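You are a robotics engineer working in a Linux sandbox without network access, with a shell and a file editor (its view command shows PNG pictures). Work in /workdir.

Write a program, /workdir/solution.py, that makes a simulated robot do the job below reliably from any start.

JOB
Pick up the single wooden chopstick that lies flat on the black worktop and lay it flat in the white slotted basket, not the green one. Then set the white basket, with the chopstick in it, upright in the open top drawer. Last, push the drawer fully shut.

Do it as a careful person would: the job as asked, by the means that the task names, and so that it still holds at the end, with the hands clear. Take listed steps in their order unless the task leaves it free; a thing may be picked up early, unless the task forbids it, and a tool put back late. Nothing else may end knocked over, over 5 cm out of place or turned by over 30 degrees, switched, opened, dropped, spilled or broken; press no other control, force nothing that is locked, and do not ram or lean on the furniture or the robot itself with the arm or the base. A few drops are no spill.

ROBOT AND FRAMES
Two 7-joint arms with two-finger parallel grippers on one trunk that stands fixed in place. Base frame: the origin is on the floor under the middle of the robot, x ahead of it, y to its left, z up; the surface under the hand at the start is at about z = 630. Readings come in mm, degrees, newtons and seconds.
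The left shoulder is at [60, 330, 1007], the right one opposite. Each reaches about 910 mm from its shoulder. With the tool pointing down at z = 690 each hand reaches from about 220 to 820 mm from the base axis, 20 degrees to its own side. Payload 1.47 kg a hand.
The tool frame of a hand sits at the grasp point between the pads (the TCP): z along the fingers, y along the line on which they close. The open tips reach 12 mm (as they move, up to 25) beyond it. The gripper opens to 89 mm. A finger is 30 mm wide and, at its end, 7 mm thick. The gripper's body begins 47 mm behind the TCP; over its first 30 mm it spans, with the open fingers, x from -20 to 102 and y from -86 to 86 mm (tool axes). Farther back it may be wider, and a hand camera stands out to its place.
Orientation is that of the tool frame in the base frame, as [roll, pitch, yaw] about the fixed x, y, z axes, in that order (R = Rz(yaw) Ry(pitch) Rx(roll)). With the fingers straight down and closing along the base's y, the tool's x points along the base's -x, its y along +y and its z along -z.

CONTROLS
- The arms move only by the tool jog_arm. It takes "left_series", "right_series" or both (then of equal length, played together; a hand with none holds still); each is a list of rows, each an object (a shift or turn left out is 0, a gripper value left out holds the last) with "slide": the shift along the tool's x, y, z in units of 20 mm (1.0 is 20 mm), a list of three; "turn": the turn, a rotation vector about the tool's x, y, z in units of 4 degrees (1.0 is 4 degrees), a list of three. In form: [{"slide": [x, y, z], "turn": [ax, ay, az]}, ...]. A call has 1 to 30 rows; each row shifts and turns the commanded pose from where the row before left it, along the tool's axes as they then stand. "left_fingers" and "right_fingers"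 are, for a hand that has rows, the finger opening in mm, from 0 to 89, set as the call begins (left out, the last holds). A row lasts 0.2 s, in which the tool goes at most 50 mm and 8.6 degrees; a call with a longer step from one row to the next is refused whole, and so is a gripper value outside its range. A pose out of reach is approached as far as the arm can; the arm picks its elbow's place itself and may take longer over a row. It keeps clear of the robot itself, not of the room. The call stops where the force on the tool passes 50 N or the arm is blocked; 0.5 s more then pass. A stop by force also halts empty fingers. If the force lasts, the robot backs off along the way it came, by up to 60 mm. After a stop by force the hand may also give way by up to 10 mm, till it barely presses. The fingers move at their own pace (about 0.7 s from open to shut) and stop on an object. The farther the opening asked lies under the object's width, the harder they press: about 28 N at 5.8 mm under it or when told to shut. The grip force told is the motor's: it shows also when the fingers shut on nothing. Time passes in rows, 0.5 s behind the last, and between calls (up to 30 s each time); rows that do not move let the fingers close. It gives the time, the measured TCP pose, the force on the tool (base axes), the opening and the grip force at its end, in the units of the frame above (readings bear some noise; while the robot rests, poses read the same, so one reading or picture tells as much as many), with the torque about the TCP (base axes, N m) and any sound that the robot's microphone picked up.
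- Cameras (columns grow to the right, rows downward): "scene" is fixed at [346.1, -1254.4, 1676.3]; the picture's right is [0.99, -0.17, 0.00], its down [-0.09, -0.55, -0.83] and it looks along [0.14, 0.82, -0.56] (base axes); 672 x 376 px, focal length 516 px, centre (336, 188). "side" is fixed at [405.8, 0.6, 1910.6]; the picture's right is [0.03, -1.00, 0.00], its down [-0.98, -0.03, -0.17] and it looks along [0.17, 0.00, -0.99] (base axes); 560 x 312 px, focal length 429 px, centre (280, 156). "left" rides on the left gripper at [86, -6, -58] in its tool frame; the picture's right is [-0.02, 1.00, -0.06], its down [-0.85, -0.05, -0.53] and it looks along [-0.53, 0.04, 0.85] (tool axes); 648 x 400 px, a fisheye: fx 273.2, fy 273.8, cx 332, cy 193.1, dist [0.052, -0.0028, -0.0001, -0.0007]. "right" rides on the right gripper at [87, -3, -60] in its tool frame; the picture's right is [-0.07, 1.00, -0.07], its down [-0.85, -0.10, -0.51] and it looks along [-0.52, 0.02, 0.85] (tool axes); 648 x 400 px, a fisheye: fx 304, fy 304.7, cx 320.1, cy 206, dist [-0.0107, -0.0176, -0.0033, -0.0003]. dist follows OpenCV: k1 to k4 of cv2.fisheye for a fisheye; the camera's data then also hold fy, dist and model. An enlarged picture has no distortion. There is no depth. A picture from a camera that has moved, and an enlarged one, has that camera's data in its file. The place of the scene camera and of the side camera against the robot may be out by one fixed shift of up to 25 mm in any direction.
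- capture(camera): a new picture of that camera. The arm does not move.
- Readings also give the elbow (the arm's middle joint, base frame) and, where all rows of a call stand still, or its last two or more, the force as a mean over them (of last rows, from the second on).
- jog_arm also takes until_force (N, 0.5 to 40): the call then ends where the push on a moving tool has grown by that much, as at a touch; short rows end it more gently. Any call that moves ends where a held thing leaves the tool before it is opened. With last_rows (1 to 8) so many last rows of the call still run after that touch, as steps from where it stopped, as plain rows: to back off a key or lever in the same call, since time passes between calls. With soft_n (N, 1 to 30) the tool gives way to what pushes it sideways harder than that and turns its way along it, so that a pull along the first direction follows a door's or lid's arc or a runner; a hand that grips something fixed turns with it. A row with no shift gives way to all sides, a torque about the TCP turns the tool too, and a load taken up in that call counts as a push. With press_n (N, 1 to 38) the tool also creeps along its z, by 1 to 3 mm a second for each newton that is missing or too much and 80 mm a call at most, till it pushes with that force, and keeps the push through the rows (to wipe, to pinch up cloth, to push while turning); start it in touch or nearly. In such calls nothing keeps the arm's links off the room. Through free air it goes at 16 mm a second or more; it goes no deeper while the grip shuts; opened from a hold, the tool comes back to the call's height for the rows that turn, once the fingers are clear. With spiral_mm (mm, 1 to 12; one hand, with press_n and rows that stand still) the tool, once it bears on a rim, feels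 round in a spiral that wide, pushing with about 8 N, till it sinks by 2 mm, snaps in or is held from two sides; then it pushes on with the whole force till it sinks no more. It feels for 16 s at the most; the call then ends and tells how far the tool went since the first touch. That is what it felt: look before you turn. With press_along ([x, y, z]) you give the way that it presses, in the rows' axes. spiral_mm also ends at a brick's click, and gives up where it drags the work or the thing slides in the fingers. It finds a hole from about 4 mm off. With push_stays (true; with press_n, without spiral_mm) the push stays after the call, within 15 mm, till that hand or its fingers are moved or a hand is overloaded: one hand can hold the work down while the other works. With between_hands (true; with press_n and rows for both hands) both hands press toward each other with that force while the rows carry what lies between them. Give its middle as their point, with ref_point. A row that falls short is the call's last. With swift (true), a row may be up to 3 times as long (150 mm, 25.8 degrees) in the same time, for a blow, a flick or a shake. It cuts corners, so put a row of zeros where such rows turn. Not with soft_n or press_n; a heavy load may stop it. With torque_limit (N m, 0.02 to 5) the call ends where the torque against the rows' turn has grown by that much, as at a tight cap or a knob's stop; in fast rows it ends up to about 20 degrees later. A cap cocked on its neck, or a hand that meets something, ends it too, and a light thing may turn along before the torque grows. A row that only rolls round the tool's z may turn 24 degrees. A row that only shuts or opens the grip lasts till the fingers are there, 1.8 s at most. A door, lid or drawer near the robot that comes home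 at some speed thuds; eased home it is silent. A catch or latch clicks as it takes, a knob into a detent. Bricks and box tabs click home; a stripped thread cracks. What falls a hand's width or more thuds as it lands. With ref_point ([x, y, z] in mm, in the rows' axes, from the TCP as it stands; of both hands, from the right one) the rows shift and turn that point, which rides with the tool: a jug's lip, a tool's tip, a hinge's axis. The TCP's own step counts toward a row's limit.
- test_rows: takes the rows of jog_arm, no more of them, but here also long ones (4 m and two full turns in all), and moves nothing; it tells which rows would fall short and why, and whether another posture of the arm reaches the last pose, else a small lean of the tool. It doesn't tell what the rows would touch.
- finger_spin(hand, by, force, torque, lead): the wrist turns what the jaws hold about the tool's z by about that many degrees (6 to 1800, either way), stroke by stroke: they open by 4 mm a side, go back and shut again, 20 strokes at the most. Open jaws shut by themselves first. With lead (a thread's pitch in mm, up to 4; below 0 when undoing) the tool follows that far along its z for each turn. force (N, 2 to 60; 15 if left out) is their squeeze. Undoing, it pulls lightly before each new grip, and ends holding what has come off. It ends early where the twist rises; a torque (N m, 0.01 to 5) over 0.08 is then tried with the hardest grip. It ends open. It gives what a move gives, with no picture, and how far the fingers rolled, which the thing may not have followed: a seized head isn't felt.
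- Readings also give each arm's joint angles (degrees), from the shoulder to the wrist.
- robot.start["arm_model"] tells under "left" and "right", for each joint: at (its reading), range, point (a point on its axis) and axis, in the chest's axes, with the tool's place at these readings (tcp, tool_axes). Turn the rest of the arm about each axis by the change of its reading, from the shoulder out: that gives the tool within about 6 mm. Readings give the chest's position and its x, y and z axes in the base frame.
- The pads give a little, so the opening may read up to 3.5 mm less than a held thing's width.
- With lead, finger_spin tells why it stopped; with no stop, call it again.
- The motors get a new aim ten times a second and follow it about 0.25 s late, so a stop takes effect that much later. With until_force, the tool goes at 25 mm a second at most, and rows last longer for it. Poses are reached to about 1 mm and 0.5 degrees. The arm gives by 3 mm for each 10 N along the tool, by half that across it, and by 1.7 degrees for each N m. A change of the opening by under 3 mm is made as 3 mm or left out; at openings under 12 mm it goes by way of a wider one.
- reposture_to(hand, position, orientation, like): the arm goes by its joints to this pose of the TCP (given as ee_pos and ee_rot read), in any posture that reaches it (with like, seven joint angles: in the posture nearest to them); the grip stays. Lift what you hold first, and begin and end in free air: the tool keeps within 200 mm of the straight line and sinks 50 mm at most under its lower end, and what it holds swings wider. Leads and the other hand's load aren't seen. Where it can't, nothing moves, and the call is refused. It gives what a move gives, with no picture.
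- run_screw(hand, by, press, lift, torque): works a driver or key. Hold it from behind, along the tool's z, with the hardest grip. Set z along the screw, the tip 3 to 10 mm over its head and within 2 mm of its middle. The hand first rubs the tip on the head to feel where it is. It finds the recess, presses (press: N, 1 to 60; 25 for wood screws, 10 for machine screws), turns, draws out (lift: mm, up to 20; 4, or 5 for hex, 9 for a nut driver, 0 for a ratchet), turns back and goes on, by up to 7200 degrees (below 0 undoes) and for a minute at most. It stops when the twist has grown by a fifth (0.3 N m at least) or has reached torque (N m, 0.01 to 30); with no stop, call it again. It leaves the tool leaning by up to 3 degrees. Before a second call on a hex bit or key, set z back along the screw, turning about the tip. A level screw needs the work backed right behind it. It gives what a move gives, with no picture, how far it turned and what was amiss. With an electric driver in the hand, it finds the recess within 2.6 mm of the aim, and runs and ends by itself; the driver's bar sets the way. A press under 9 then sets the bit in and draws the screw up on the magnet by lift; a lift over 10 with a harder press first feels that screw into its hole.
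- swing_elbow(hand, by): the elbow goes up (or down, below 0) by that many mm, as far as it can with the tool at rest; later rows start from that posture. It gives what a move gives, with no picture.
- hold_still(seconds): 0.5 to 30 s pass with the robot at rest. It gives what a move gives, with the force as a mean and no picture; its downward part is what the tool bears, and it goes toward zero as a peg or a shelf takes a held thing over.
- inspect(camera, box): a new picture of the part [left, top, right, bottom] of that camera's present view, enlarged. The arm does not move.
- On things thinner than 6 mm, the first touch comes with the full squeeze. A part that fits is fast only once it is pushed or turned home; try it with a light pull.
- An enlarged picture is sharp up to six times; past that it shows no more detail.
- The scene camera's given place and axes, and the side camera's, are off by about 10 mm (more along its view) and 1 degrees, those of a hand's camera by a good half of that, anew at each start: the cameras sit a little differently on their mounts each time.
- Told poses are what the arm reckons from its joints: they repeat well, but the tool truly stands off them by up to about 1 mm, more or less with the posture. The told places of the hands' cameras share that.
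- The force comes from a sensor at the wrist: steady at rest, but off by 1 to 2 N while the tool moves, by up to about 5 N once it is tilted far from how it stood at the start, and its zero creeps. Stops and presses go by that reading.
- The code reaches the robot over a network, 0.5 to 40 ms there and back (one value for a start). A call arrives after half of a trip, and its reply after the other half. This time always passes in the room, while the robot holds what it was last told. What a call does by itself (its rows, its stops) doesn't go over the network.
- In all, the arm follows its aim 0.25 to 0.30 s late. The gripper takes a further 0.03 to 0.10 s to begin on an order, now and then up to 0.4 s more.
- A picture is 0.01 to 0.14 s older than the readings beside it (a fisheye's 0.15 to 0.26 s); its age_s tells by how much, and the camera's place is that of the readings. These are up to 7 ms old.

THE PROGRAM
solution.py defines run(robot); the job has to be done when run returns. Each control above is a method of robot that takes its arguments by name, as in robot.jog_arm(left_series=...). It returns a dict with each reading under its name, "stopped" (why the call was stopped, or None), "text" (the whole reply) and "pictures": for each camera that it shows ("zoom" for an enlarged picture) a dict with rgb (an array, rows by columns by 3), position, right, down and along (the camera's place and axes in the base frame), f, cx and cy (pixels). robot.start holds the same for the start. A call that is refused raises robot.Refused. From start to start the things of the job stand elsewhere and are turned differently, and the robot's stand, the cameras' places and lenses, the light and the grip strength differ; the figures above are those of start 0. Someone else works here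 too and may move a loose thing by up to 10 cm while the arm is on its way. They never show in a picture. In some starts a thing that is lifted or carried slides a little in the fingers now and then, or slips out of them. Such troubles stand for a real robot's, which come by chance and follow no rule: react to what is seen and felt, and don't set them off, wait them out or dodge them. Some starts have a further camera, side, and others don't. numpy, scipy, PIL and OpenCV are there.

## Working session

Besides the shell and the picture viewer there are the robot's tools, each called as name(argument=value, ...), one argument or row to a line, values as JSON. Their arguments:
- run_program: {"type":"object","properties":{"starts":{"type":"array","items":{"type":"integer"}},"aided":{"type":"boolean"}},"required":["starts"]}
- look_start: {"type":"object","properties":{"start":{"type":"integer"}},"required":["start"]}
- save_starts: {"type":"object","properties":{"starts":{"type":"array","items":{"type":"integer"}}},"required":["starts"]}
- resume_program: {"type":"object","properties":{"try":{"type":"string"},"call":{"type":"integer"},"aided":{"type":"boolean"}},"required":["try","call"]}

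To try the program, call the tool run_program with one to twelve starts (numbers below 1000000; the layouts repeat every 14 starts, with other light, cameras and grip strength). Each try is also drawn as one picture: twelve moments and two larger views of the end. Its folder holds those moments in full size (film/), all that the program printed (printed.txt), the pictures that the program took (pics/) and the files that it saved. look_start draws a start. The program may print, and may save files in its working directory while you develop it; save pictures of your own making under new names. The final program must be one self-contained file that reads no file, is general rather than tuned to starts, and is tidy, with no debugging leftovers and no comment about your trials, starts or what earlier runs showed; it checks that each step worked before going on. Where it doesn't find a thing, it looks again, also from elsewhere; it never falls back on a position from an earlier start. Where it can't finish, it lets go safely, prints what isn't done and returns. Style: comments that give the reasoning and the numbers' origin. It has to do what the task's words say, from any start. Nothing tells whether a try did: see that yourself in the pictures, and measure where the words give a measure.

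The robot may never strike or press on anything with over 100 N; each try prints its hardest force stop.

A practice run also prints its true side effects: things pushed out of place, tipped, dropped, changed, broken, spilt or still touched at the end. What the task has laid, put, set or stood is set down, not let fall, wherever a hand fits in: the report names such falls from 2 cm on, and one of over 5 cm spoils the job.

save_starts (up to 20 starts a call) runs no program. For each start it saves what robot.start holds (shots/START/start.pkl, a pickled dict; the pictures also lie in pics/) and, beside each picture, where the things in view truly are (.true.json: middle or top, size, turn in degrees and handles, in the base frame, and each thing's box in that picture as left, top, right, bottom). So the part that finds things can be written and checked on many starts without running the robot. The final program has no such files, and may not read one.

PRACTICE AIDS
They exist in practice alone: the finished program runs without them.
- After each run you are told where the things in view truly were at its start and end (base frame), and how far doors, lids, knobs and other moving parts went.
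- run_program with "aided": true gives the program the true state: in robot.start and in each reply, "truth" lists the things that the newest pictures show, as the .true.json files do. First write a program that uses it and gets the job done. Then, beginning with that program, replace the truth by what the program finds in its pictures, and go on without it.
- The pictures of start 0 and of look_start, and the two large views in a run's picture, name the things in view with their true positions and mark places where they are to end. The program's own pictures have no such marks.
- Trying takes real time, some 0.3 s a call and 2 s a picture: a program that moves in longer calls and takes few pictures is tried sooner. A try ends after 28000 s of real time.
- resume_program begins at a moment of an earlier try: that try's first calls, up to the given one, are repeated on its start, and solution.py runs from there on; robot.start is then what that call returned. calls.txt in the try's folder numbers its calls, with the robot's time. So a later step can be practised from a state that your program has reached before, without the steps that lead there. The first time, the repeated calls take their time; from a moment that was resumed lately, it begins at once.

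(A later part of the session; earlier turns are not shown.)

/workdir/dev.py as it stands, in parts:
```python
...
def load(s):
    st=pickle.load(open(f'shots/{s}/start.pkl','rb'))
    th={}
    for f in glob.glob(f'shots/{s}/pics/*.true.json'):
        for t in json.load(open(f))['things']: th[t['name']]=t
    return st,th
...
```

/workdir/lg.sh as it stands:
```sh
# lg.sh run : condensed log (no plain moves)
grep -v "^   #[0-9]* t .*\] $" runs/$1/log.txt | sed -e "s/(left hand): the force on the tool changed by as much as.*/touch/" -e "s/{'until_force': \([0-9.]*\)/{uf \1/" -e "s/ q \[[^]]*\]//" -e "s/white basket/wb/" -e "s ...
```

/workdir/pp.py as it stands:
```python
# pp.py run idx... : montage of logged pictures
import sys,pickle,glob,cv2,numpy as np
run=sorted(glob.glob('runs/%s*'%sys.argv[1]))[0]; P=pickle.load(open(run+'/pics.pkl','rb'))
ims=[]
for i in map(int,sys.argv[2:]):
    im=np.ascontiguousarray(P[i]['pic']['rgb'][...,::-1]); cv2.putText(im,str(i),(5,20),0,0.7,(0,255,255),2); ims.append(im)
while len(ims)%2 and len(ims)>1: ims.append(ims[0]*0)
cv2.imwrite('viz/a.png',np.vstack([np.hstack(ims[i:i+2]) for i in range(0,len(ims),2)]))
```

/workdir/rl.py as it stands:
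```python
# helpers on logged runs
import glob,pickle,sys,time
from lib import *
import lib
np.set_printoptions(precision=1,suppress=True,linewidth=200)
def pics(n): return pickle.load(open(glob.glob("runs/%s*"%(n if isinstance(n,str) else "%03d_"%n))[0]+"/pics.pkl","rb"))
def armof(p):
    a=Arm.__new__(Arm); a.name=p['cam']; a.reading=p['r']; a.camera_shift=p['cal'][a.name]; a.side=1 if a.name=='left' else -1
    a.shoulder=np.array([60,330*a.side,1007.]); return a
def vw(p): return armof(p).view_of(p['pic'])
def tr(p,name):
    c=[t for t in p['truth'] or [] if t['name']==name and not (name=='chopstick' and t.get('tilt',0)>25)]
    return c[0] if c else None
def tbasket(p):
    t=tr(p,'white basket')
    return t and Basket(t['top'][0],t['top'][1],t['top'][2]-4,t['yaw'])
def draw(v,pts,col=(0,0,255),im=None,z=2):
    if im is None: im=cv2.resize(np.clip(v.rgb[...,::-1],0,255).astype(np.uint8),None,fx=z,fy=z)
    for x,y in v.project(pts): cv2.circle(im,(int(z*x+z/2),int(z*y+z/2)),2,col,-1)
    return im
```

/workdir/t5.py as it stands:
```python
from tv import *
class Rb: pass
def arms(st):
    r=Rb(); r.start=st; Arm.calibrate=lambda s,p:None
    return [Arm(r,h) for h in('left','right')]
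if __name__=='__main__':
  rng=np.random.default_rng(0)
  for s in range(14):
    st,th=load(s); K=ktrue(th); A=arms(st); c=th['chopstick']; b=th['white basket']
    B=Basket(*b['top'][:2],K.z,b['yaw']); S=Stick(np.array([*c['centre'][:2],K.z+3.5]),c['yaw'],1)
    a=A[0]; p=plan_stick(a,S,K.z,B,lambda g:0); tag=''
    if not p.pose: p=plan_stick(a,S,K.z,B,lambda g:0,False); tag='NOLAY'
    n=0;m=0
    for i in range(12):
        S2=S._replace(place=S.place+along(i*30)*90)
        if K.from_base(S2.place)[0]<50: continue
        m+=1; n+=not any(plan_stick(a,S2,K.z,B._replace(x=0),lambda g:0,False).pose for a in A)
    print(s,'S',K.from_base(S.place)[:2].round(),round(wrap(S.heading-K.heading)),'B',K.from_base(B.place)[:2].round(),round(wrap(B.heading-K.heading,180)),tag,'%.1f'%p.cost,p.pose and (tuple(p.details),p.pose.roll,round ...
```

```bash
cd /workdir && sh lg.sh 035_start3022 220; echo; echo =======; sh lg.sh 035_start733332 220 | head -120
```

```text
camera_shift -> [ 2.8 -5.8 -8. ]
camera_shift -> [-3.  -2.8  8. ]
find_kitchen -> Kitchen(599.6,-306.2,847.9,0.26,261.4)
basket_is_stowed -> False
best_arm -> Choice(36.1,None,None)
   #5 PIC 0 (chopstick,[850. 308. 855.],81.0,(850.0,859.0)) (wb,[768.  29. 855.],66.0,) tilt (0,0)
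camera_shift -> [ 2.8 -5.8 -8. ]
find_white_basket -> B(771.2,30.7,848.2,66.2,,1.34) q 0.87
find_stick -> Stick([852.4 311.3 851.4],81.3,1.01)
best_arm -> Choice(inf,None,None)
best_arm -> Choice(42.3,Pose([858.1 249.8 876.7],-8.7,0,-35),-60)
   #9 t 31.6 l 30 {uf 3.0} [857.7 249.8 880.5] F [-0.1  0.2  0.6] o 30.0 {'stopped': 'row 26 touch
touch_down -> 3.8
nudge_stick -> None
best_arm -> Choice(36.1,None,None)
   #15 PIC 1 (chopstick,[826. 312. 855.],72.0,(849.0,860.0)) (wb,[768.  29. 855.],66.0,) tilt (0,0)
camera_shift -> [ 2.5 -5.8 -7.8]
find_white_basket -> B(771.3,30.7,848.2,66.2,,1.26) q 0.85
find_stick -> Stick([828.8 316.1 851.4],73.2,1.01)
best_arm -> Choice(12.2,Pose([801.6 240.7 875.8],73.2,-11.0,0),StickGrip(0,1,-80))
   #18 PIC 2 (chopstick,[826. 312. 855.],72.0,(849.0,860.0)) (wb,[768.  29. 855.],66.0,) tilt (0,0)
find_stick -> Stick([824.6 309.  851.4],72.8,0.74)
hover_over_stick -> (StickGrip(0,1,-80),Choice(3.4,Pose([796.2 234.1 875.8],72.4,-11.0,0),22.0))
   #22 t 62.4 l 30 {uf 3.0} [797.1 234.  879.2] F [-0.3  0.1  0.5] o 21.6 {'stopped': 'row 26 touch
touch_down -> 3.4
   #25 t 66.2 l 11 {uf 3.0} [796.8 233.9 878.7] F [-0.1  0.3  0.5] o 15.6 {'stopped': 'row 6 touch
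touch_down -> 0.07
pinch_stick -> None 851.2 6.8
   #30 PIC 3 (chopstick,[823. 312. 921.],72.0,(913.0,930.0)) (wb,[768.  29. 855.],66.0,) tilt (0,0)
held_offset -> -82.0
   #34 t 79.4 l 21 {uf 3.0} [796.1 233.4 878.2] F [-0.1  0.3  1. ] o 6.4 {'stopped': 'row 13 touch
touch_down -> 2.36
go_on FAILED the basket was moved out of the planned reach
basket_is_stowed -> False
best_arm -> Choice(36.1,None,None)
   #40 PIC 4 (chopstick,[826. 312. 855.],73.0,(849.0,860.0)) (wb,[768.  29. 855.],66.0,) tilt (0,0)
find_white_basket -> B(771.2,31.9,851.4,66.2,,0.53) q 0.88
find_stick -> Stick([828.2 314.2 854.7],73.6,1.02)
best_arm -> Choice(inf,None,None)
shift_basket FAILED the chopstick is out of reach, wherever the basket is set
go_on FAILED the chopstick is out of reach, wherever the basket is set

=======
camera_shift -> [-2.5 -4.5 -1.2]
camera_shift -> [-2.2  4.5  1.2]
find_kitchen -> Kitchen(601.4,-307.1,849.9,-0.27,261.9)
basket_is_stowed -> False
best_arm -> Choice(36.4,None,None)
   #5 PIC 0 (chopstick,[850. 308. 855.],81.0,(850.0,859.0)) (wb,[768.  29. 855.],66.0,) tilt (0,0)
camera_shift -> [-2.5 -4.8 -0.2]
find_white_basket -> B(768.4,28.7,850.2,66.6,,1.20) q 0.85
find_stick -> Stick([847.7 308.9 853.4],81.9,1.03)
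best_arm -> Choice(inf,None,None)
best_arm -> Choice(42.1,Pose([854.1 247.4 878.8],-8.1,0,-35),-60)
   #9 t 31.3 l 30 {uf 3.0} [854.2 247.  880.4] F [0.2 0.5 0.6] o 30.0 {'stopped': 'row 26 touch
touch_down -> 1.59
nudge_stick -> None
best_arm -> Choice(36.4,None,None)
   #15 PIC 1 (wb,[768.  29. 855.],66.0,) tilt (0,0)
camera_shift -> [-2.5 -4.8 -0.5]
find_white_basket -> B(768.5,29.1,850.2,66.5,,1.18) q 0.83
find_stick -> Stick([834.7 314.8 853.4],52.8,0.99)
best_arm -> Choice(11.4,Pose([783.  253.6 877.9],52.8,-11.0,0),StickGrip(0,1,-80))
   #18 PIC 2 (wb,[768.  29. 855.],66.0,) tilt (0,0)
find_stick -> Stick([832.4 313.2 853.4],50.4,0.60)
hover_over_stick -> (StickGrip(0,1,-80),Choice(2.60,Pose([778.8 253.6 877.9],51.3,-11.0,0),22.0))
   #22 t 62.1 l 30 {uf 3.0} [778.5 254.5 879.3] F [-0.4  0.1  0.7] o 22.4 {'stopped': 'row 27 touch
touch_down -> 1.38
   #25 t 66.0 l 11 {uf 3.0} [778.6 254.5 878.8] F [-0.4  0.3  0.7] o 16.3 {'stopped': 'row 5 touch
touch_down -> 0.07
pinch_stick -> None 851.3 6.8
   #30 PIC 3 (wb,[768.  29. 855.],66.0,) tilt (0,0)
held_offset -> -88.0
   #33 t 74.8 l 10 {uf 3.0} [778.2 253.2 931. ] F [0.  0.1 0. ] o 0.00 {'stopped': 'row 4 (left hand): the held thing left the tool; the commanded p'}
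touch_down FAILED the left arm was stopped: stopped in row 4 (left hand): the held thing left the tool; the commanded pose is now the measured one
go_on FAILED the left arm was stopped: stopped in row 4 (left hand): the held thing left the tool; the commanded pose is now the measured one
basket_is_stowed -> False
best_arm -> Choice(36.4,None,None)
   #37 PIC 4 (wb,[768.  29. 855.],66.0,) tilt (0,0)
find_white_basket -> B(768.2,29.7,851.5,66.6,,0.87) q 0.86
find_stick -> Stick([830.3 303.7 854.8],54.2,1.02)
best_arm -> Choice(12.7,Pose([780.2 241.2 879.3],54.2,-11.0,0),StickGrip(0,1,-80))
   #40 PIC 5 (wb,[768.  29. 855.],66.0,) tilt (0,0)
find_stick -> Stick([828.6 301.1 854.8],53.9,0.61)
hover_over_stick -> (StickGrip(0,1,-80),Choice(2.56,Pose([778.  239.  879.3],54.0,-11.0,0),22.0))
   #44 t 98.1 l 30 {uf 3.0} [778.4 239.3 879.2] F [-0.4 -0.2  0.7] o 22.4 {'stopped': 'row 28 touch
touch_down -> -0.10
   #47 t 101.9 l 11 {uf 3.0} [778.3 239.4 878.7] F [-0.3  0.1  0.6] o 16.3 {'stopped': 'row 5 touch
touch_down -> -0.00
pinch_stick -> None 851.2 6.8
   #52 PIC 6 (wb,[768.  29. 855.],66.0,) tilt (0,0)
held_offset -> -80.5
   #55 PIC 7 (wb,[768.  29. 855.],66.0,) tilt (0,0)
held_offset -> -80.0
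see_basket -> True B(765.4,28.0,851.2,66.4,,0.35) q 0.83
   #57 t 115.8 l 10 {uf 5.0} [725.  -40.9 921.5] F [-0.2  0.  -0.2] o 0.00 {'stopped': 'row 7 (left hand): the held thing left the tool; the commanded p'}
touch_down FAILED the left arm was stopped: stopped in row 7 (left hand): the held thing left the tool; the commanded pose is now the measured one
go_on FAILED the left arm was stopped: stopped in row 7 (left hand): the held thing left the tool; the commanded pose is now the measured one
basket_is_stowed -> False
best_arm -> Choice(36.4,None,None)
   #62 PIC 8 (wb,[768.  29. 855.],66.0,) tilt (0,0)
find_white_basket -> B(768.3,29.5,851.5,66.5,,0.93) q 0.83
find_stick -> Stick([773.5  30.3 854.7],70.1,0.97)
   #65 PIC 9 (wb,[768.  29. 855.],66.0,) tilt (0,0)
see_basket -> True B(767.3,29.6,851.2,66.5,,0.56) q 0.85
find_stick -> Stick([772.7  32.8 858.2],69.7,0.95)
stick_is_in -> True
   #68 PIC 10 (wb,[768.  29. 855.],66.0,) tilt (0)
find_kitchen -> Kitchen(600.7,-304.2,849.2,0.23,262.7)
measure_drawer -> None Kitchen(599.9,-305.0,851.2,0.23,261.3)
best_arm -> Choice(3.9,Pose([727.7  68.8 894.1],246.5,8.3,0),BasketGrip(90,1,-20,0))
   #71 PIC 11 (wb,[768.  29. 855.],66.0,) tilt (0,0)
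see_basket -> True B(769.5,30.2,851.2,66.4,,0.55) q 0.85
hover_over_basket -> (BasketGrip(90,1,-20,0),Pose([730.   69.4 894.1],246.4,8.3,0))
   #75 t 149.0 l 7  [730.8  69.1 923.6] F [0.3 0.2 0.1] o 0.00 {'stopped': 'row 7 (left hand): the held thing left the tool; the commanded p'}
go_on FAILED the left arm was stopped: stopped in row 7 (left hand): the held thing left the tool; the commanded pose is now the measured one
basket_is_stowed -> False
best_arm -> Choice(36.1,None,None)
   #79 PIC 12 (wb,[773.  32. 855.],66.0,) tilt (0,0)
find_white_basket -> B(773.4,32.1,851.5,66.8,,1.06) q 0.84
find_stick -> Stick([802.2  25.9 854.7],72.2,0.87)
   #82 PIC 13 (wb,[773.  32. 855.],66.0,) tilt (0,0)
see_basket -> True B(772.6,32.0,851.2,66.3,,0.45) q 0.85
find_stick -> Stick([800.5  26.4 858.2],71.7,0.92)
stick_is_in -> True
   #85 PIC 14 (wb,[773.  32. 855.],66.0,) tilt (0)
find_kitchen -> Kitchen(600.8,-304.4,849.3,0.23,262.7)
measure_drawer -> None Kitchen(600.1,-304.9,851.2,0.24,261.5)
best_arm -> Choice(4.3,Pose([725.2  52.9 894. ],246.3,8.3,0),BasketGrip(90,1,0,0))
   #88 PIC 15 (wb,[773.  32. 855.],66.0,) tilt (0,0)
see_basket -> True B(774.4,32.8,851.2,66.5,,0.48) q 0.85
hover_over_basket -> (BasketGrip(90,1,0,0),Pose([726.9  53.5 894. ],246.5,8.3,0))
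   #94 PIC 16 (wb,[772.  33. 886.],67.0,) tilt (0,0)
see_held_basket ->  exp B(774.4,33.0,881.3,66.5,-0.00,0.10,0.48) got B(772.8,34.7,882.3,66.5,0.00,-0.11,0.48) q 0.75
   #98 PIC 17 (wb,[ 530. -227.  885.],90.0,) tilt (0)
see_held_basket ->  exp B(530.7,-225.5,881.2,90.1,-0.10,0.09,0.48) got B(531.0,-225.6,880.7,90.0,-0.10,0.81,0.48) q 0.67
   #103 PIC 18 (wb,[ 530. -227.  659.],90.0,) tilt (1)
see_held_basket ->  exp B(530.1,-224.9,661.6,90.0,0.00,-0.19,0.48) got B(530.8,-224.7,654.7,90.1,0.00,-0.86,0.48) q 0.73
   #107 t 210.3 l 30 {uf 6.0} [ 479.5 -227.4  685.6] F [0.  0.2 0.5] o 2.90 {'stopped': 'row 15 touch
touch_down -> 5.7
   #113 PIC 19 (wb,[ 531. -228.  635.],90.0,) tilt (0)
find_stick -> Stick([ 552.9 -221.3  638.3],92.0,0.84)
basket_is_stowed -> True
best_arm -> Choice(3.1,Pose([310.3 -66.1 783.6],0.24,0,-20.0),(240,0))
   #119 t 247.5 l 26 {uf 40} [586.2 -63.6 759.7] F [-0.1  1.6  0.1] o 0.00 {'heard': 'click'}
   #120 t 253.3 l 30 {uf 12} [604.4 -63.3 759.1] F [-1.5  2.2  0.6] o 0.00 {'stopped': 'row 26 touch
shut_drawer -> None
go_on -> None
```

```bash
cd /workdir && cat ed.py; ls parts; head -30 t21.py t22.py t23.py; grep -l "plan_stick" t*.py; cat ev.py
```

```text
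class Ed:
    def __init__(s,n):
        import glob; s.f=glob.glob('parts/%s*'%n)[0]; s.t=open(s.f).read()
    def rep(s,a,b):
        assert s.t.count(a)==1,(s.t.count(a),a); s.t=s.t.replace(a,b); return s
    def between(s,a,b,new):
        i=s.t.index(a); j=s.t.index(b,i); s.t=s.t[:i]+new+s.t[j:]; return s
    def save(s): open(s.f,'w').write(s.t)
10_head.py
20_view.py
30_things.py
40_arm.py
50_plan.py
60_job.py
==> t21.py <==
# qualities of true baskets and of the best false fit in survey / drawer views
from rl import *
import lib
from multiprocessing import Pool
cv2.setNumThreads(1)
lib.BASKET_FOUND=0
def job(run):
    try: P=pickle.load(open(run+'/pics.pkl','rb'))
    except Exception: return None
    p=P[0]; v=vw(p); k=Kitchen(*p['kitchen'])
    fs=lib.find_baskets(v,k.to_base([150,480,0]),480)
    r=sorted([(round(basket_quality(v,f),2),'W' if is_white(v,f) else 'g',int(f.x),int(f.y)) for f in fs],reverse=True)
    keep=[]
    for x in r:
        if all(np.hypot(x[2]-y[2],x[3]-y[3])>110 for y in keep): keep.append(x)
    return run[5:]+' '+' '.join('%.2f%s'%x[:2] for x in keep)
if __name__=='__main__':
    for r in Pool(4).map(job,sorted(sum((glob.glob('runs/%s*'%a) for a in sys.argv[1:]),[]))): print(r)

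==> t22.py <==
# margin of the true direction over the reversed one, by weight of the sleeve evidence
from rl import *
from multiprocessing import Pool
cv2.setNumThreads(1)
W=(0.5,0.7,0.85,1.0)
def match(wood,sleeve,w):
    s = np.arange(-130,131)
    bare, covered = (s > SLEEVE_END) & (s <= 120), (s <= SLEEVE_END) & (s >= -120)
    return (np.correlate(wood, bare - 0.5 * (abs(s)>120)-(1-w)*covered, "same") + np.correlate(sleeve, w * covered - 0.25 * (s < -120), "same"))
def job(run):
    out=[]
    try: P=pickle.load(open(run+'/pics.pkl','rb'))
    except Exception: return out
    for i,p in enumerate(P):
        if 'cal' not in p: continue
        c=tr(p,'chopstick')
        if run.endswith('031_start112') and i<2: c=dict(centre=[785,301,849],yaw=-28)
        if not c or p['r'][p['cam']+'_opening']<80: continue
        v=vw(p); pl=np.array(c['centre'],float); way=along(c['yaw'])
        vis=v.sees(pl+np.arange(-40,121,10)[:,None]*way).mean()
        if vis<0.6 or length(v.place-pl)>520: continue
        b=tbasket(p); inb=bool(b and is_over(Stick(pl,0,0),b))
        place,way=centre_line(v,v.redness,pl+40*way,way,70)
        wood,sl=stick_evidence(v,place,way,260)
        if wood[190:330].sum()<70: continue
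        r=[]
        for w in W:
            a,z=match(wood,sl,w),match(wood[::-1],sl[::-1],w)
            r.append((a.max()/240,(a.max()-z.max())/240,np.flatnonzero(a>a.max()-0.5).mean()-220))
        out.append((run[5:],i,inb,np.array(r)))

==> t23.py <==
# survey search on first pictures of all runs: quality, and difference from the logged result
from rl import *
import re
from multiprocessing import Pool
cv2.setNumThreads(1)
def job(run):
    try: P=pickle.load(open(run+'/pics.pkl','rb')); L=open(run+'/log.txt').read().split('\n')
    except Exception: return []
    out=[]; last=None
    for l in L:
        m=re.search(r'PIC (\d+)',l)
        if m: last=int(m[1])
        m=re.match(r'find_stick -> Stick\(\[(.*?)\],(.*?),(.*?)\)',l)
        if m:
            pl=np.array(m[1].split(),float); v=vw(P[last]); K=Kitchen(*P[last]['kitchen'])
            mid=K.to_base([150,480,0]) if last==0 else pl-3.5*UP
            f=find_stick(v,mid,480 if last==0 else 200,lambda s:last>0 or 31<K.from_base(s.place)[0]<600,0.3)
            out.append((run[5:],last,pl[2]<700,float(m[3]),f and round(f.quality,2),f and round(float(length(f.place-pl)),1)))
    return out
if __name__=='__main__':
    R=sum(Pool(4).map(job,sorted(sum((glob.glob('runs/%s*'%a) for a in sys.argv[1:]),[]))),[])
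    print(len(R),'survey q',sorted(float(r[4]) for r in R if r[1]==0)[:8],'drawer q',sorted(float(r[4]) for r in R if r[2])[:8])
    for r in R:
        if not r[4] or r[4]<0.6 or r[5]>3: print(r)
t17.py
t5.py
t6.py
# one line per run: notable events
import sys,glob,re,numpy as np
for run in sorted(sum((glob.glob('runs/%s*'%a) for a in sys.argv[1:]),[])):
    try: L=open(run+'/log.txt').read().split('\n')
    except Exception: continue
    o=[]; wb=None; st=None
    for l in L:
        if l.startswith('held_offset'): o.append(l.split()[-1].replace('.00','').replace('.0',''))
        if l.startswith('hover_over_stick ->'):
            m=re.search(r'StickGrip(\(.*?\)).*\],([-\d.]+),([-\d.]+),',l); o.append('H%sr%s'%(m[1],m[3]))
        if l.startswith('hover_over_basket ->'): o.append('B'+re.search(r'BasketGrip(\(.*?\))',l)[1])
        if l.startswith('touch_down ->'): o.append('t%.0f'%float(l.split()[-1]))
        if l.startswith('see_held_basket ->'):
            e,g=[np.array(eval(x)) for x in re.findall(r'Basket(\(.*?\))',l)]; o.append('d%.0f/%.0f'%(np.linalg.norm((e-g)[:3]),abs(e-g)[3:6].max())+('' if float(l.split()[-1])>0.6 else '(q%s)'%l.split()[-1]))
        if l.startswith('go_on FAILED'): o.append('[%s]'%l[13:].replace('the left arm was stopped: stopped in','')[:50])
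        if l.startswith(('nudge','shift_b')): o.append(l.split()[0])
        if 'heard' in l: o.append(re.search(r"'heard': '(.*?)'",l)[1])
    print(run[5:],' '.join(o))
```

```bash
cd /workdir && python ev.py 029 030 031 032 | awk '{n=$1; sub(/.*start/,"",n); print n%14, $0}' | sort -n -s -k1,1 | cut -c1-190; cat t17.py; cat rl.py
```

```text
0 031_start112 H(-28,-1,-20)r0 t5 H(-28,-1,-20)r0 t0 -19 -19 t15 -16.5 -15.5 t14 -15.5 -16 t14 -16.5 -16 t14 -16 -16.5 t14 -15.5 -16 t13 -17 t-0 [the chopstick did not go down onto the baske
0 031_start1120 H(0,1,-80)r0 t2 -79 -78.5 t-0 -78 B(90,1,0,-20) d3/1 d1/0 d0/1 t-0 click
0 032_start2002 H(0,1,-80)r0 t5 H(0,1,-80)r0 t0 -79.5 -79 t-0 -79.5 B(90,1,0,-20) d2/1 d0/0 d1/0 t0 click
1 031_start1121 H(0,1,-80)r-11.0 t3 t0 -82.5 -82.5 t2 -83 B(270,1,-20,-20) d2/1 [ row 7 (left hand): the held thing left the tool; ] B(270,1,0,-20) d3/0 d6/1 d1/0 t-1 click
1 031_start113 H(0,1,-80)r-11.0 t-0 t0 -80 -80 t2 -80 B(270,1,-20,-20) d4/0 d1/0 d1/0 t0 click
1 032_start2003 H(-10,-1,0)r9.0 t-2 t0 0 0 t2 0 B(270,1,0,-20) d2/0 d1/0 d1/0 t-0 click
2 030_start100 H(0,-1,0)r0 t6 H(0,-1,0)r0 t0 1 1 t0 1 B(270,1,0,0) d1/1 d0/0 d1/0 t-0 click
2 031_start1122 H(0,-1,0)r0 t4 -2 -1.50 t0 -1.50 B(270,1,0,0) d13/1 t13 [the basket slid too far in the fingers] B(90,-1,0,0) d3/0 d13/0 d1/0 t-2 click
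2 032_start2004 H(0,-1,0)r0 t3 0 0 t0 0 B(270,1,0,0) d1/0 d9/0 d1/0 t1 click
3 030_start101 H(0,1,-80)r0 t2 -78 -79 t-0 -77.5 B(90,1,0,0) d1/0 d1/0 d1/0 t1 click
3 031_start1123 H(0,1,-80)r0 t4 -81 -80.5 t-0 -81.5 B(90,1,0,0) d1/0 d1/0 d1/0 t0 click
3 032_start2005 H(0,1,-80)r0 t2 -79 -79.5 t-0 -80 B(90,1,0,0) d2/0 d1/0 d1/1 t0 click
4 030_start102 H(0,-1,0)r0 t-9 H(0,-1,0)r0 t-0 1 1 t-0 0.50 B(90,1,0,0) d2/1 d2/1 d8/0 t-0 click
4 032_start2006 H(0,-1,0)r0 t1 1 1 t0 1 B(90,1,0,0) d1/0 d2/0 d1/0 t1 click
5 030_start103 H(0,-1,-20)r0 t2 -20 -20 t-0 -20 B(270,-1,0,0) d2/0(q0.54) d3/0(q0.55) d1/0 t-0 click
5 032_start2007 H(0,-1,-20)r0 t0 -21 -20.5 t0 -20.5 B(270,-1,0,0) d2/1 d1/0 d1/0 t1 click
6 030_start104 H(-28,-1,0)r-4.5 t2 t-0 -1 -1 t1 -1 B(270,-1,-20,-20) d2/0 d21/0(q0.54) d26/7 t-0 click
6 032_start2008 H(-28,-1,0)r-4.5 t-1 t0 -0.50 -0.50 t0 0.50 B(270,-1,-20,-20) d2/0 d0/0 d0/0 t0 click
7 030_start105 H(-20,-1,0)r0 t1 -1 -0.50 t0 0 B(180,-1,0,0) d2/0 d0/0(q0.39) d1/0 t-1 click
7 032_start2009 H(-20,-1,0)r0 t-12 H(-20,-1,0)r0 t-0 -1 -1 t0 -1 B(180,-1,0,0) d1/0 d0/0 d1/0 t-1 click
8 029_start22 B(90,1,0,0) d5/0 d1/0 d0/0 t3 shift_basket B(90,1,0,0) d7/0 d0/0 d0/0 t3 shift_basket H(-10,-1,-20)r0 t1 -18 -18 t-0 -18 B(90,1,0,0) d7/0 d1/0 d1/0 t3 click
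8 030_start106 H(-20,-1,0)r0 t2 0.50 0.50 t-0 1.50 B(90,1,0,0) d2/0 d2/0 d5/0 t0 click
8 031_start1114 H(-20,-1,0)r0 t2 1 0 t0 1 B(90,1,0,0) d3/0 d0/0 d1/0 t1 click
9 030_start107 H(0,-1,0)r0 t-10 H(0,-1,0)r0 t0 1 0 t-0 0 B(270,-1,0,0) d2/1 d0/0(q0.53) d1/1 t0 click
9 031_start1115 H(0,-1,0)r0 t6 H(0,-1,0)r0 t0 2 1 t-0 1 B(270,-1,0,0) d2/0 d1/0 d0/0 t-0 click
10 030_start108 H(-28,-1,-40)r0 t2 -41 -40 t-0 -41 B(0,-1,0,0) d2/0 d0/0(q0.57) d1/0 t-2 click
10 031_start1116 H(-28,-1,-40)r0 t1 -40 -39 t-0 -40.5 B(0,-1,0,0) d2/1 d1/0(q0.59) d0/1 t-1 click
10 032_start2012 H(-28,-1,-40)r0 t2 -39 -39.5 t0 -38.5 B(0,-1,0,0) d2/1 d1/1(q0.60) d1/1 t-0 click
11 029_start25 B(0,1,0,-10) d2/0 d1/0 d0/0 t1 shift_basket H(-28,1,-80)r0 t4 -81 -80 t-0 -80.5 B(270,-1,-20,-30) d3/0 d0/0 d0/0 t-0 click
11 030_start109 H(-20,1,-80)r0 t2 -79.5 -79 t-0 -80 B(90,1,-20,-20) d1/0 [ row 10 (left hand): the held thing left the tool;] B(90,1,0,-20) d2/1 d14/0 d0/0 t-0 click
11 031_start1117 H(-20,1,-80)r0 t4 -79.5 -79 t-0 -79.5 B(90,1,-20,-20) d2/0 d1/0(q0.60) d1/0 t0 click
11 032_start2013 H(-20,1,-80)r0 t2 -80 -80 t-0 -80.5 B(90,1,0,-30) d4/0 d3/0 d0/0 t-1 click
12 030_start110 t2 nudge_stick H(0,1,-80)r-11.0 t2 t0 -80 -81 t-0 -80.5 B(90,1,-20,0) d3/0 d5/1 d6/3 t-0 click
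12 031_start1118 t0 nudge_stick H(0,1,-80)r-5.5 t-0 t0 -79.5 -78.5 t-0 -79.5 B(90,1,-20,0) d2/0 d0/1 d1/0 t-0 click
12 032_start2014 t4 nudge_stick H(0,1,-80)r-11.0 t3 t0 -81 -81.5 t0 -82 B(90,1,0,0) d2/0 d3/0 d1/0 t1 click
13 030_start111 H(0,-1,0)r0 t-0 2 2 t-0 2 B(90,1,0,0) d4/0 d2/1 d1/1 t0 click
13 031_start1119 H(0,-1,0)r0 t-1 2 2 t-0 2 B(90,1,0,0) d3/1 d1/0 d1/0 t1 click
13 032_start2015 H(0,-1,0)r0 t1 0 0.50 t0 1 B(90,1,0,0) d2/0 d1/0 d1/1 t1 click
from t5 import *
from multiprocessing import Pool
from collections import Counter
st,th=load(0); A=arms(st)
def job(seed):
    rng=np.random.default_rng(seed); U=rng.uniform
    while 1:
        hd=U(-5,5) if rng.random()<0.65 else U(37,52); o=-turn(2,hd)@[U(-660,-570),U(230,350),0]
        K=Kitchen(*o[:2],U(840,858),hd,U(250,310))
        S=Stick(K.to_base([U(80,260),U(380,850),3.5]),U(-180,180),1); B=Basket(*K.to_base([U(80,170),U(180,520),0]),U(-90,90))
        if length(S.place[:2])>960: continue
        m=seed%3
        if m==1: S=S._replace(place=S.place+U(40,100)*along(U(0,360)))
        if m==2: B=Basket(*B.place+U(40,100)*along(U(0,360)),B.heading)
        pts=np.linspace(*stick_ends(S),25); h=np.array(RIM[:2])/2
        if box_distance(B.from_base(pts)[:,:2],-h,h).min()>15 and K.from_base(pts)[:,0].min()>-25 and K.from_base(B.to_base(RIM_POINTS))[:,0].min()>-30: break
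    z=lambda g:0; t=time.process_time(); tags=[]
    for it in range(6):
        p=[plan_stick(a,S,K.z,B,z) for a in A]
        if p[0].pose or p[1].pose: tags.append('L' if p[0].cost<p[1].cost+6 else 'R'); break
        if any(plan_stick(a,S,K.z,B,z,False).pose for a in A):
            pts=np.linspace(*stick_ends(S),13)
            spots=[Basket(*K.to_base([u,v,0]),K.heading+hh) for u,hh in((90,90),(170,0)) for v in range(100,901,30)]
            for spot in sorted(spots,key=lambda s:length(s.place-B.place)):
                if box_distance(spot.from_base(pts)[:,:2],-h,h).min()>45 and any(plan_stick(a,S,K.z,spot,z).pose for a in A) and any(plan_basket(a,B,lambda a,hh:plan_worktop_place(a,hh,spot),z).pose for a in A): B=spot; tags.append('move'); break
            else: tags.append('NOSPOT'); break
        else:
            n=cheapest(plan_nudge(a,S,K.z,B,lambda *a:0) for a in A)
            if not n.pose: tags.append('NONUDGE'); break
            tags.append('nudge'); d=n.details; w=-along(n.pose.heading); k=28/(1+(d/69)**2)
            S=Stick(S.place+k*w,heading_of(along(S.heading)+w*k*d/69**2),1)
    t1=time.process_time()-t
    b=[plan_basket(a,B,lambda a,hh:plan_drawer_place(a,hh,K),z) for a in A]
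    pu=[plan_push(a,K).cost for a in A]
    return seed,' '.join(tags),'bL' if b[0].pose else 'bR' if b[1].pose else 'NOBASKET',np.isfinite(pu).tolist(),t1,time.process_time()-t-t1,(round(hd),K.from_base(np.zeros(3))[:2].round(),round(K.opening),K.from_base(S.place)[:2].round(),round(S.heading-hd),K.from_base(B.place)[:2].round(),round(B.heading-hd))
if __name__=='__main__':
    R=Pool(2).map(job,range(int(sys.argv[1])))
    for m in range(3): print(m,Counter(r[1] for r in R if r[0]%3==m),Counter(r[2] for r in R if r[0]%3==m))
    print(Counter(str(r[3]) for r in R),max(r[4] for r in R),max(r[5] for r in R))
    for r in R:
        if 'NO' in r[1]+r[2] or not any(r[3]) or r[1][-1] not in 'LR': print(r[:3],r[6])
# helpers on logged runs
import glob,pickle,sys,time
from lib import *
import lib
np.set_printoptions(precision=1,suppress=True,linewidth=200)
def pics(n): return pickle.load(open(glob.glob("runs/%s*"%(n if isinstance(n,str) else "%03d_"%n))[0]+"/pics.pkl","rb"))
def armof(p):
    a=Arm.__new__(Arm); a.name=p['cam']; a.reading=p['r']; a.camera_shift=p['cal'][a.name]; a.side=1 if a.name=='left' else -1
    a.shoulder=np.array([60,330*a.side,1007.]); return a
def vw(p): return armof(p).view_of(p['pic'])
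def tr(p,name):
    c=[t for t in p['truth'] or [] if t['name']==name and not (name=='chopstick' and t.get('tilt',0)>25)]
    return c[0] if c else None
def tbasket(p):
    t=tr(p,'white basket')
    return t and Basket(t['top'][0],t['top'][1],t['top'][2]-4,t['yaw'])
def draw(v,pts,col=(0,0,255),im=None,z=2):
    if im is None: im=cv2.resize(np.clip(v.rgb[...,::-1],0,255).astype(np.uint8),None,fx=z,fy=z)
    for x,y in v.project(pts): cv2.circle(im,(int(z*x+z/2),int(z*y+z/2)),2,col,-1)
    return im
```

```bash
cd /workdir && python pp.py 035_start733332 2 3 6 7 && python - <<'E'
from rl import *
for run in sorted(glob.glob('runs/03[0125]_*')):
    try: P=pickle.load(open(run+'/pics.pkl','rb'))
    except Exception: continue
    print(run[5:],int(run.split('start')[1])%14,[(p['r']['left_opening'],p['r']['left_finger_force']) for p in P if p['r']['left_opening']<20][::2])
E
cat runs/034_start881245/calls.txt | tr '\n' ';' | cut -c1-1500
```

```text
030_start100 2 [(6.5, 27.2), (6.5, 27.6), (2.9, 25.1)]
030_start101 3 [(6.8, 28.0), (6.8, 28.1), (2.9, 25.1)]
030_start102 4 [(6.4, 26.6), (6.4, 26.9), (2.8, 24.5)]
030_start103 5 [(6.4, 27.2), (6.4, 27.3), (2.8, 25.3)]
030_start104 6 [(6.2, 27.2), (6.2, 27.6), (2.7, 24.7)]
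030_start105 7 [(6.4, 26.4), (6.4, 26.7), (2.8, 24.2)]
030_start106 8 [(6.4, 27.3), (6.4, 27.0), (2.8, 25.4)]
030_start107 9 [(6.5, 27.8), (6.5, 27.6), (2.7, 25.0)]
030_start108 10 [(5.5, 26.5), (5.5, 26.1), (2.9, 24.2)]
030_start109 11 [(6.8, 28.1), (6.8, 28.6), (2.9, 25.1), (2.9, 24.6)]
030_start110 12 [(6.8, 27.6), (6.8, 27.6), (2.8, 24.8)]
030_start111 13 [(6.8, 27.7), (6.8, 27.6), (2.9, 24.7)]
031_start1114 8 [(6.4, 27.0), (6.4, 27.3), (2.9, 25.6)]
031_start1115 9 [(6.9, 24.2), (6.9, 23.7), (2.7, 21.0)]
031_start1116 10 [(5.5, 26.1), (5.5, 26.3), (2.8, 24.1)]
031_start1117 11 [(6.6, 27.4), (6.6, 27.9), (2.7, 24.7)]
031_start1118 12 [(6.7, 25.8), (6.7, 25.8), (2.9, 23.3)]
031_start1119 13 [(6.8, 27.5), (6.8, 27.0), (2.8, 24.9)]
031_start112 0 [(5.7, 26.3), (5.7, 27.2), (5.7, 26.8), (5.7, 26.5), (5.7, 27.1), (5.7, 26.7), (5.1, 26.9), (6.0, 27.3), (6.0, 27.0), (5.7, 26.7), (5.7, 27.0), (5.7, 27.3), (5.7, 27.6), (6.9, 28.2), (6.9, 27.7), (2.7, 25.0)]
031_start1120 0 [(6.8, 27.7), (6.8, 27.4), (2.7, 24.6)]
031_start1121 1 [(6.8, 28.0), (6.8, 28.1), (2.8, 24.6), (2.8, 25.3)]
031_start1122 2 [(6.4, 27.5), (6.4, 27.6), (2.9, 25.6), (2.9, 25.0)]
031_start1123 3 [(6.8, 28.1), (6.8, 27.5), (2.9, 24.8)]
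031_start113 1 [(6.9, 27.6), (6.9, 27.7), (2.7, 25.1)]
032_start2002 0 [(6.7, 27.7), (6.7, 27.9), (2.9, 25.0)]
032_start2003 1 [(6.1, 27.1), (6.1, 26.5), (2.7, 25.6)]
032_start2004 2 [(6.5, 27.5), (6.5, 27.9), (2.9, 24.7)]
032_start2005 3 [(6.9, 26.1), (6.9, 27.0), (2.7, 23.1)]
032_start2006 4 [(6.4, 27.6), (6.4, 27.2), (2.9, 25.5)]
032_start2007 5 [(6.5, 27.4), (6.5, 27.6), (2.7, 25.6)]
032_start2008 6 [(6.5, 27.2), (6.5, 26.9), (2.9, 25.6)]
032_start2009 7 [(6.3, 27.5), (6.3, 27.7), (2.7, 24.9)]
032_start2012 10 [(5.6, 27.2), (5.6, 27.2), (2.6, 24.7)]
032_start2013 11 [(6.8, 27.8), (6.8, 28.5), (2.9, 25.2)]
032_start2014 12 [(6.8, 27.5), (6.8, 28.5), (2.9, 24.6)]
032_start2015 13 [(6.5, 27.7), (6.5, 27.6), (2.7, 25.3)]
035_start3022 12 [(6.8, 27.5)]
035_start733332 12 [(6.5, 25.5), (6.8, 25.6), (2.9, 22.7)]
1 7.2 s jog_arm;2 11.4 s jog_arm;3 15.6 s jog_arm;4 16.3 s jog_arm;5 16.3 s capture;6 23.6 s jog_arm;7 24.4 s jog_arm;8 24.4 s capture;9 25.7 s jog_arm;10 27.3 s jog_arm;11 28.7 s jog_arm;12 34.3 s jog_arm;13 35.2 s jog_arm;14 36.6 s jog_arm;15 38.1 s jog_arm;16 38.9 s jog_arm;17 40.2 s jog_arm;18 43.0 s jog_arm;19 43.8 s jog_arm;20 43.8 s capture;21 46.9 s jog_arm;22 48.2 s jog_arm;23 50.0 s jog_arm;24 53.8 s jog_arm;25 54.5 s jog_arm;26 54.5 s capture;27 61.0 s jog_arm;28 61.7 s jog_arm;29 61.7 s capture;30 62.9 s jog_arm;31 64.4 s jog_arm;32 65.6 s jog_arm;33 71.8 s jog_arm;34 72.7 s jog_arm;35 74.1 s jog_arm;36 75.5 s jog_arm;37 76.3 s jog_arm;38 77.6 s jog_arm;39 80.4 s jog_arm;40 81.2 s jog_arm;41 81.2 s capture;42 85.8 s jog_arm;43 86.5 s jog_arm;44 86.6 s capture;45 87.7 s jog_arm;46 90.0 s jog_arm;47 91.2 s jog_arm;48 94.6 s jog_arm;49 95.3 s jog_arm;50 95.4 s capture;51 96.4 s jog_arm;52 97.7 s jog_arm;53 100.5 s jog_arm;54 102.3 s jog_arm;55 104.6 s jog_arm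;56 105.4 s jog_arm;57 105.4 s capture;58 109.4 s jog_arm;59 110.2 s jog_arm;60 110.2 s capture;61 115.4 s jog_arm;62 116.1 s jog_arm;63 116.2 s capture;64 117.8 s jog_arm;65 120.8 s jog_arm;66 122.4 s jog_arm;67 124.3 s jog_arm;68 125.1 s jog_arm;69 125.1 s capture;70 127.1 s jog_arm;71 131.9 s jog_arm;72 136.7 s jog_arm;73 137.4 s jog_arm;74 137.4 s capture;75 138.8 s jog_arm;76 145.3 s jog_arm;77 148.7 s jog_arm;78 149.5 s jog_arm;79 149.5 s capture;80 151.0 s jog_arm;81 152.1 s jog_arm;82 157.2 s jog_arm;83 1
```

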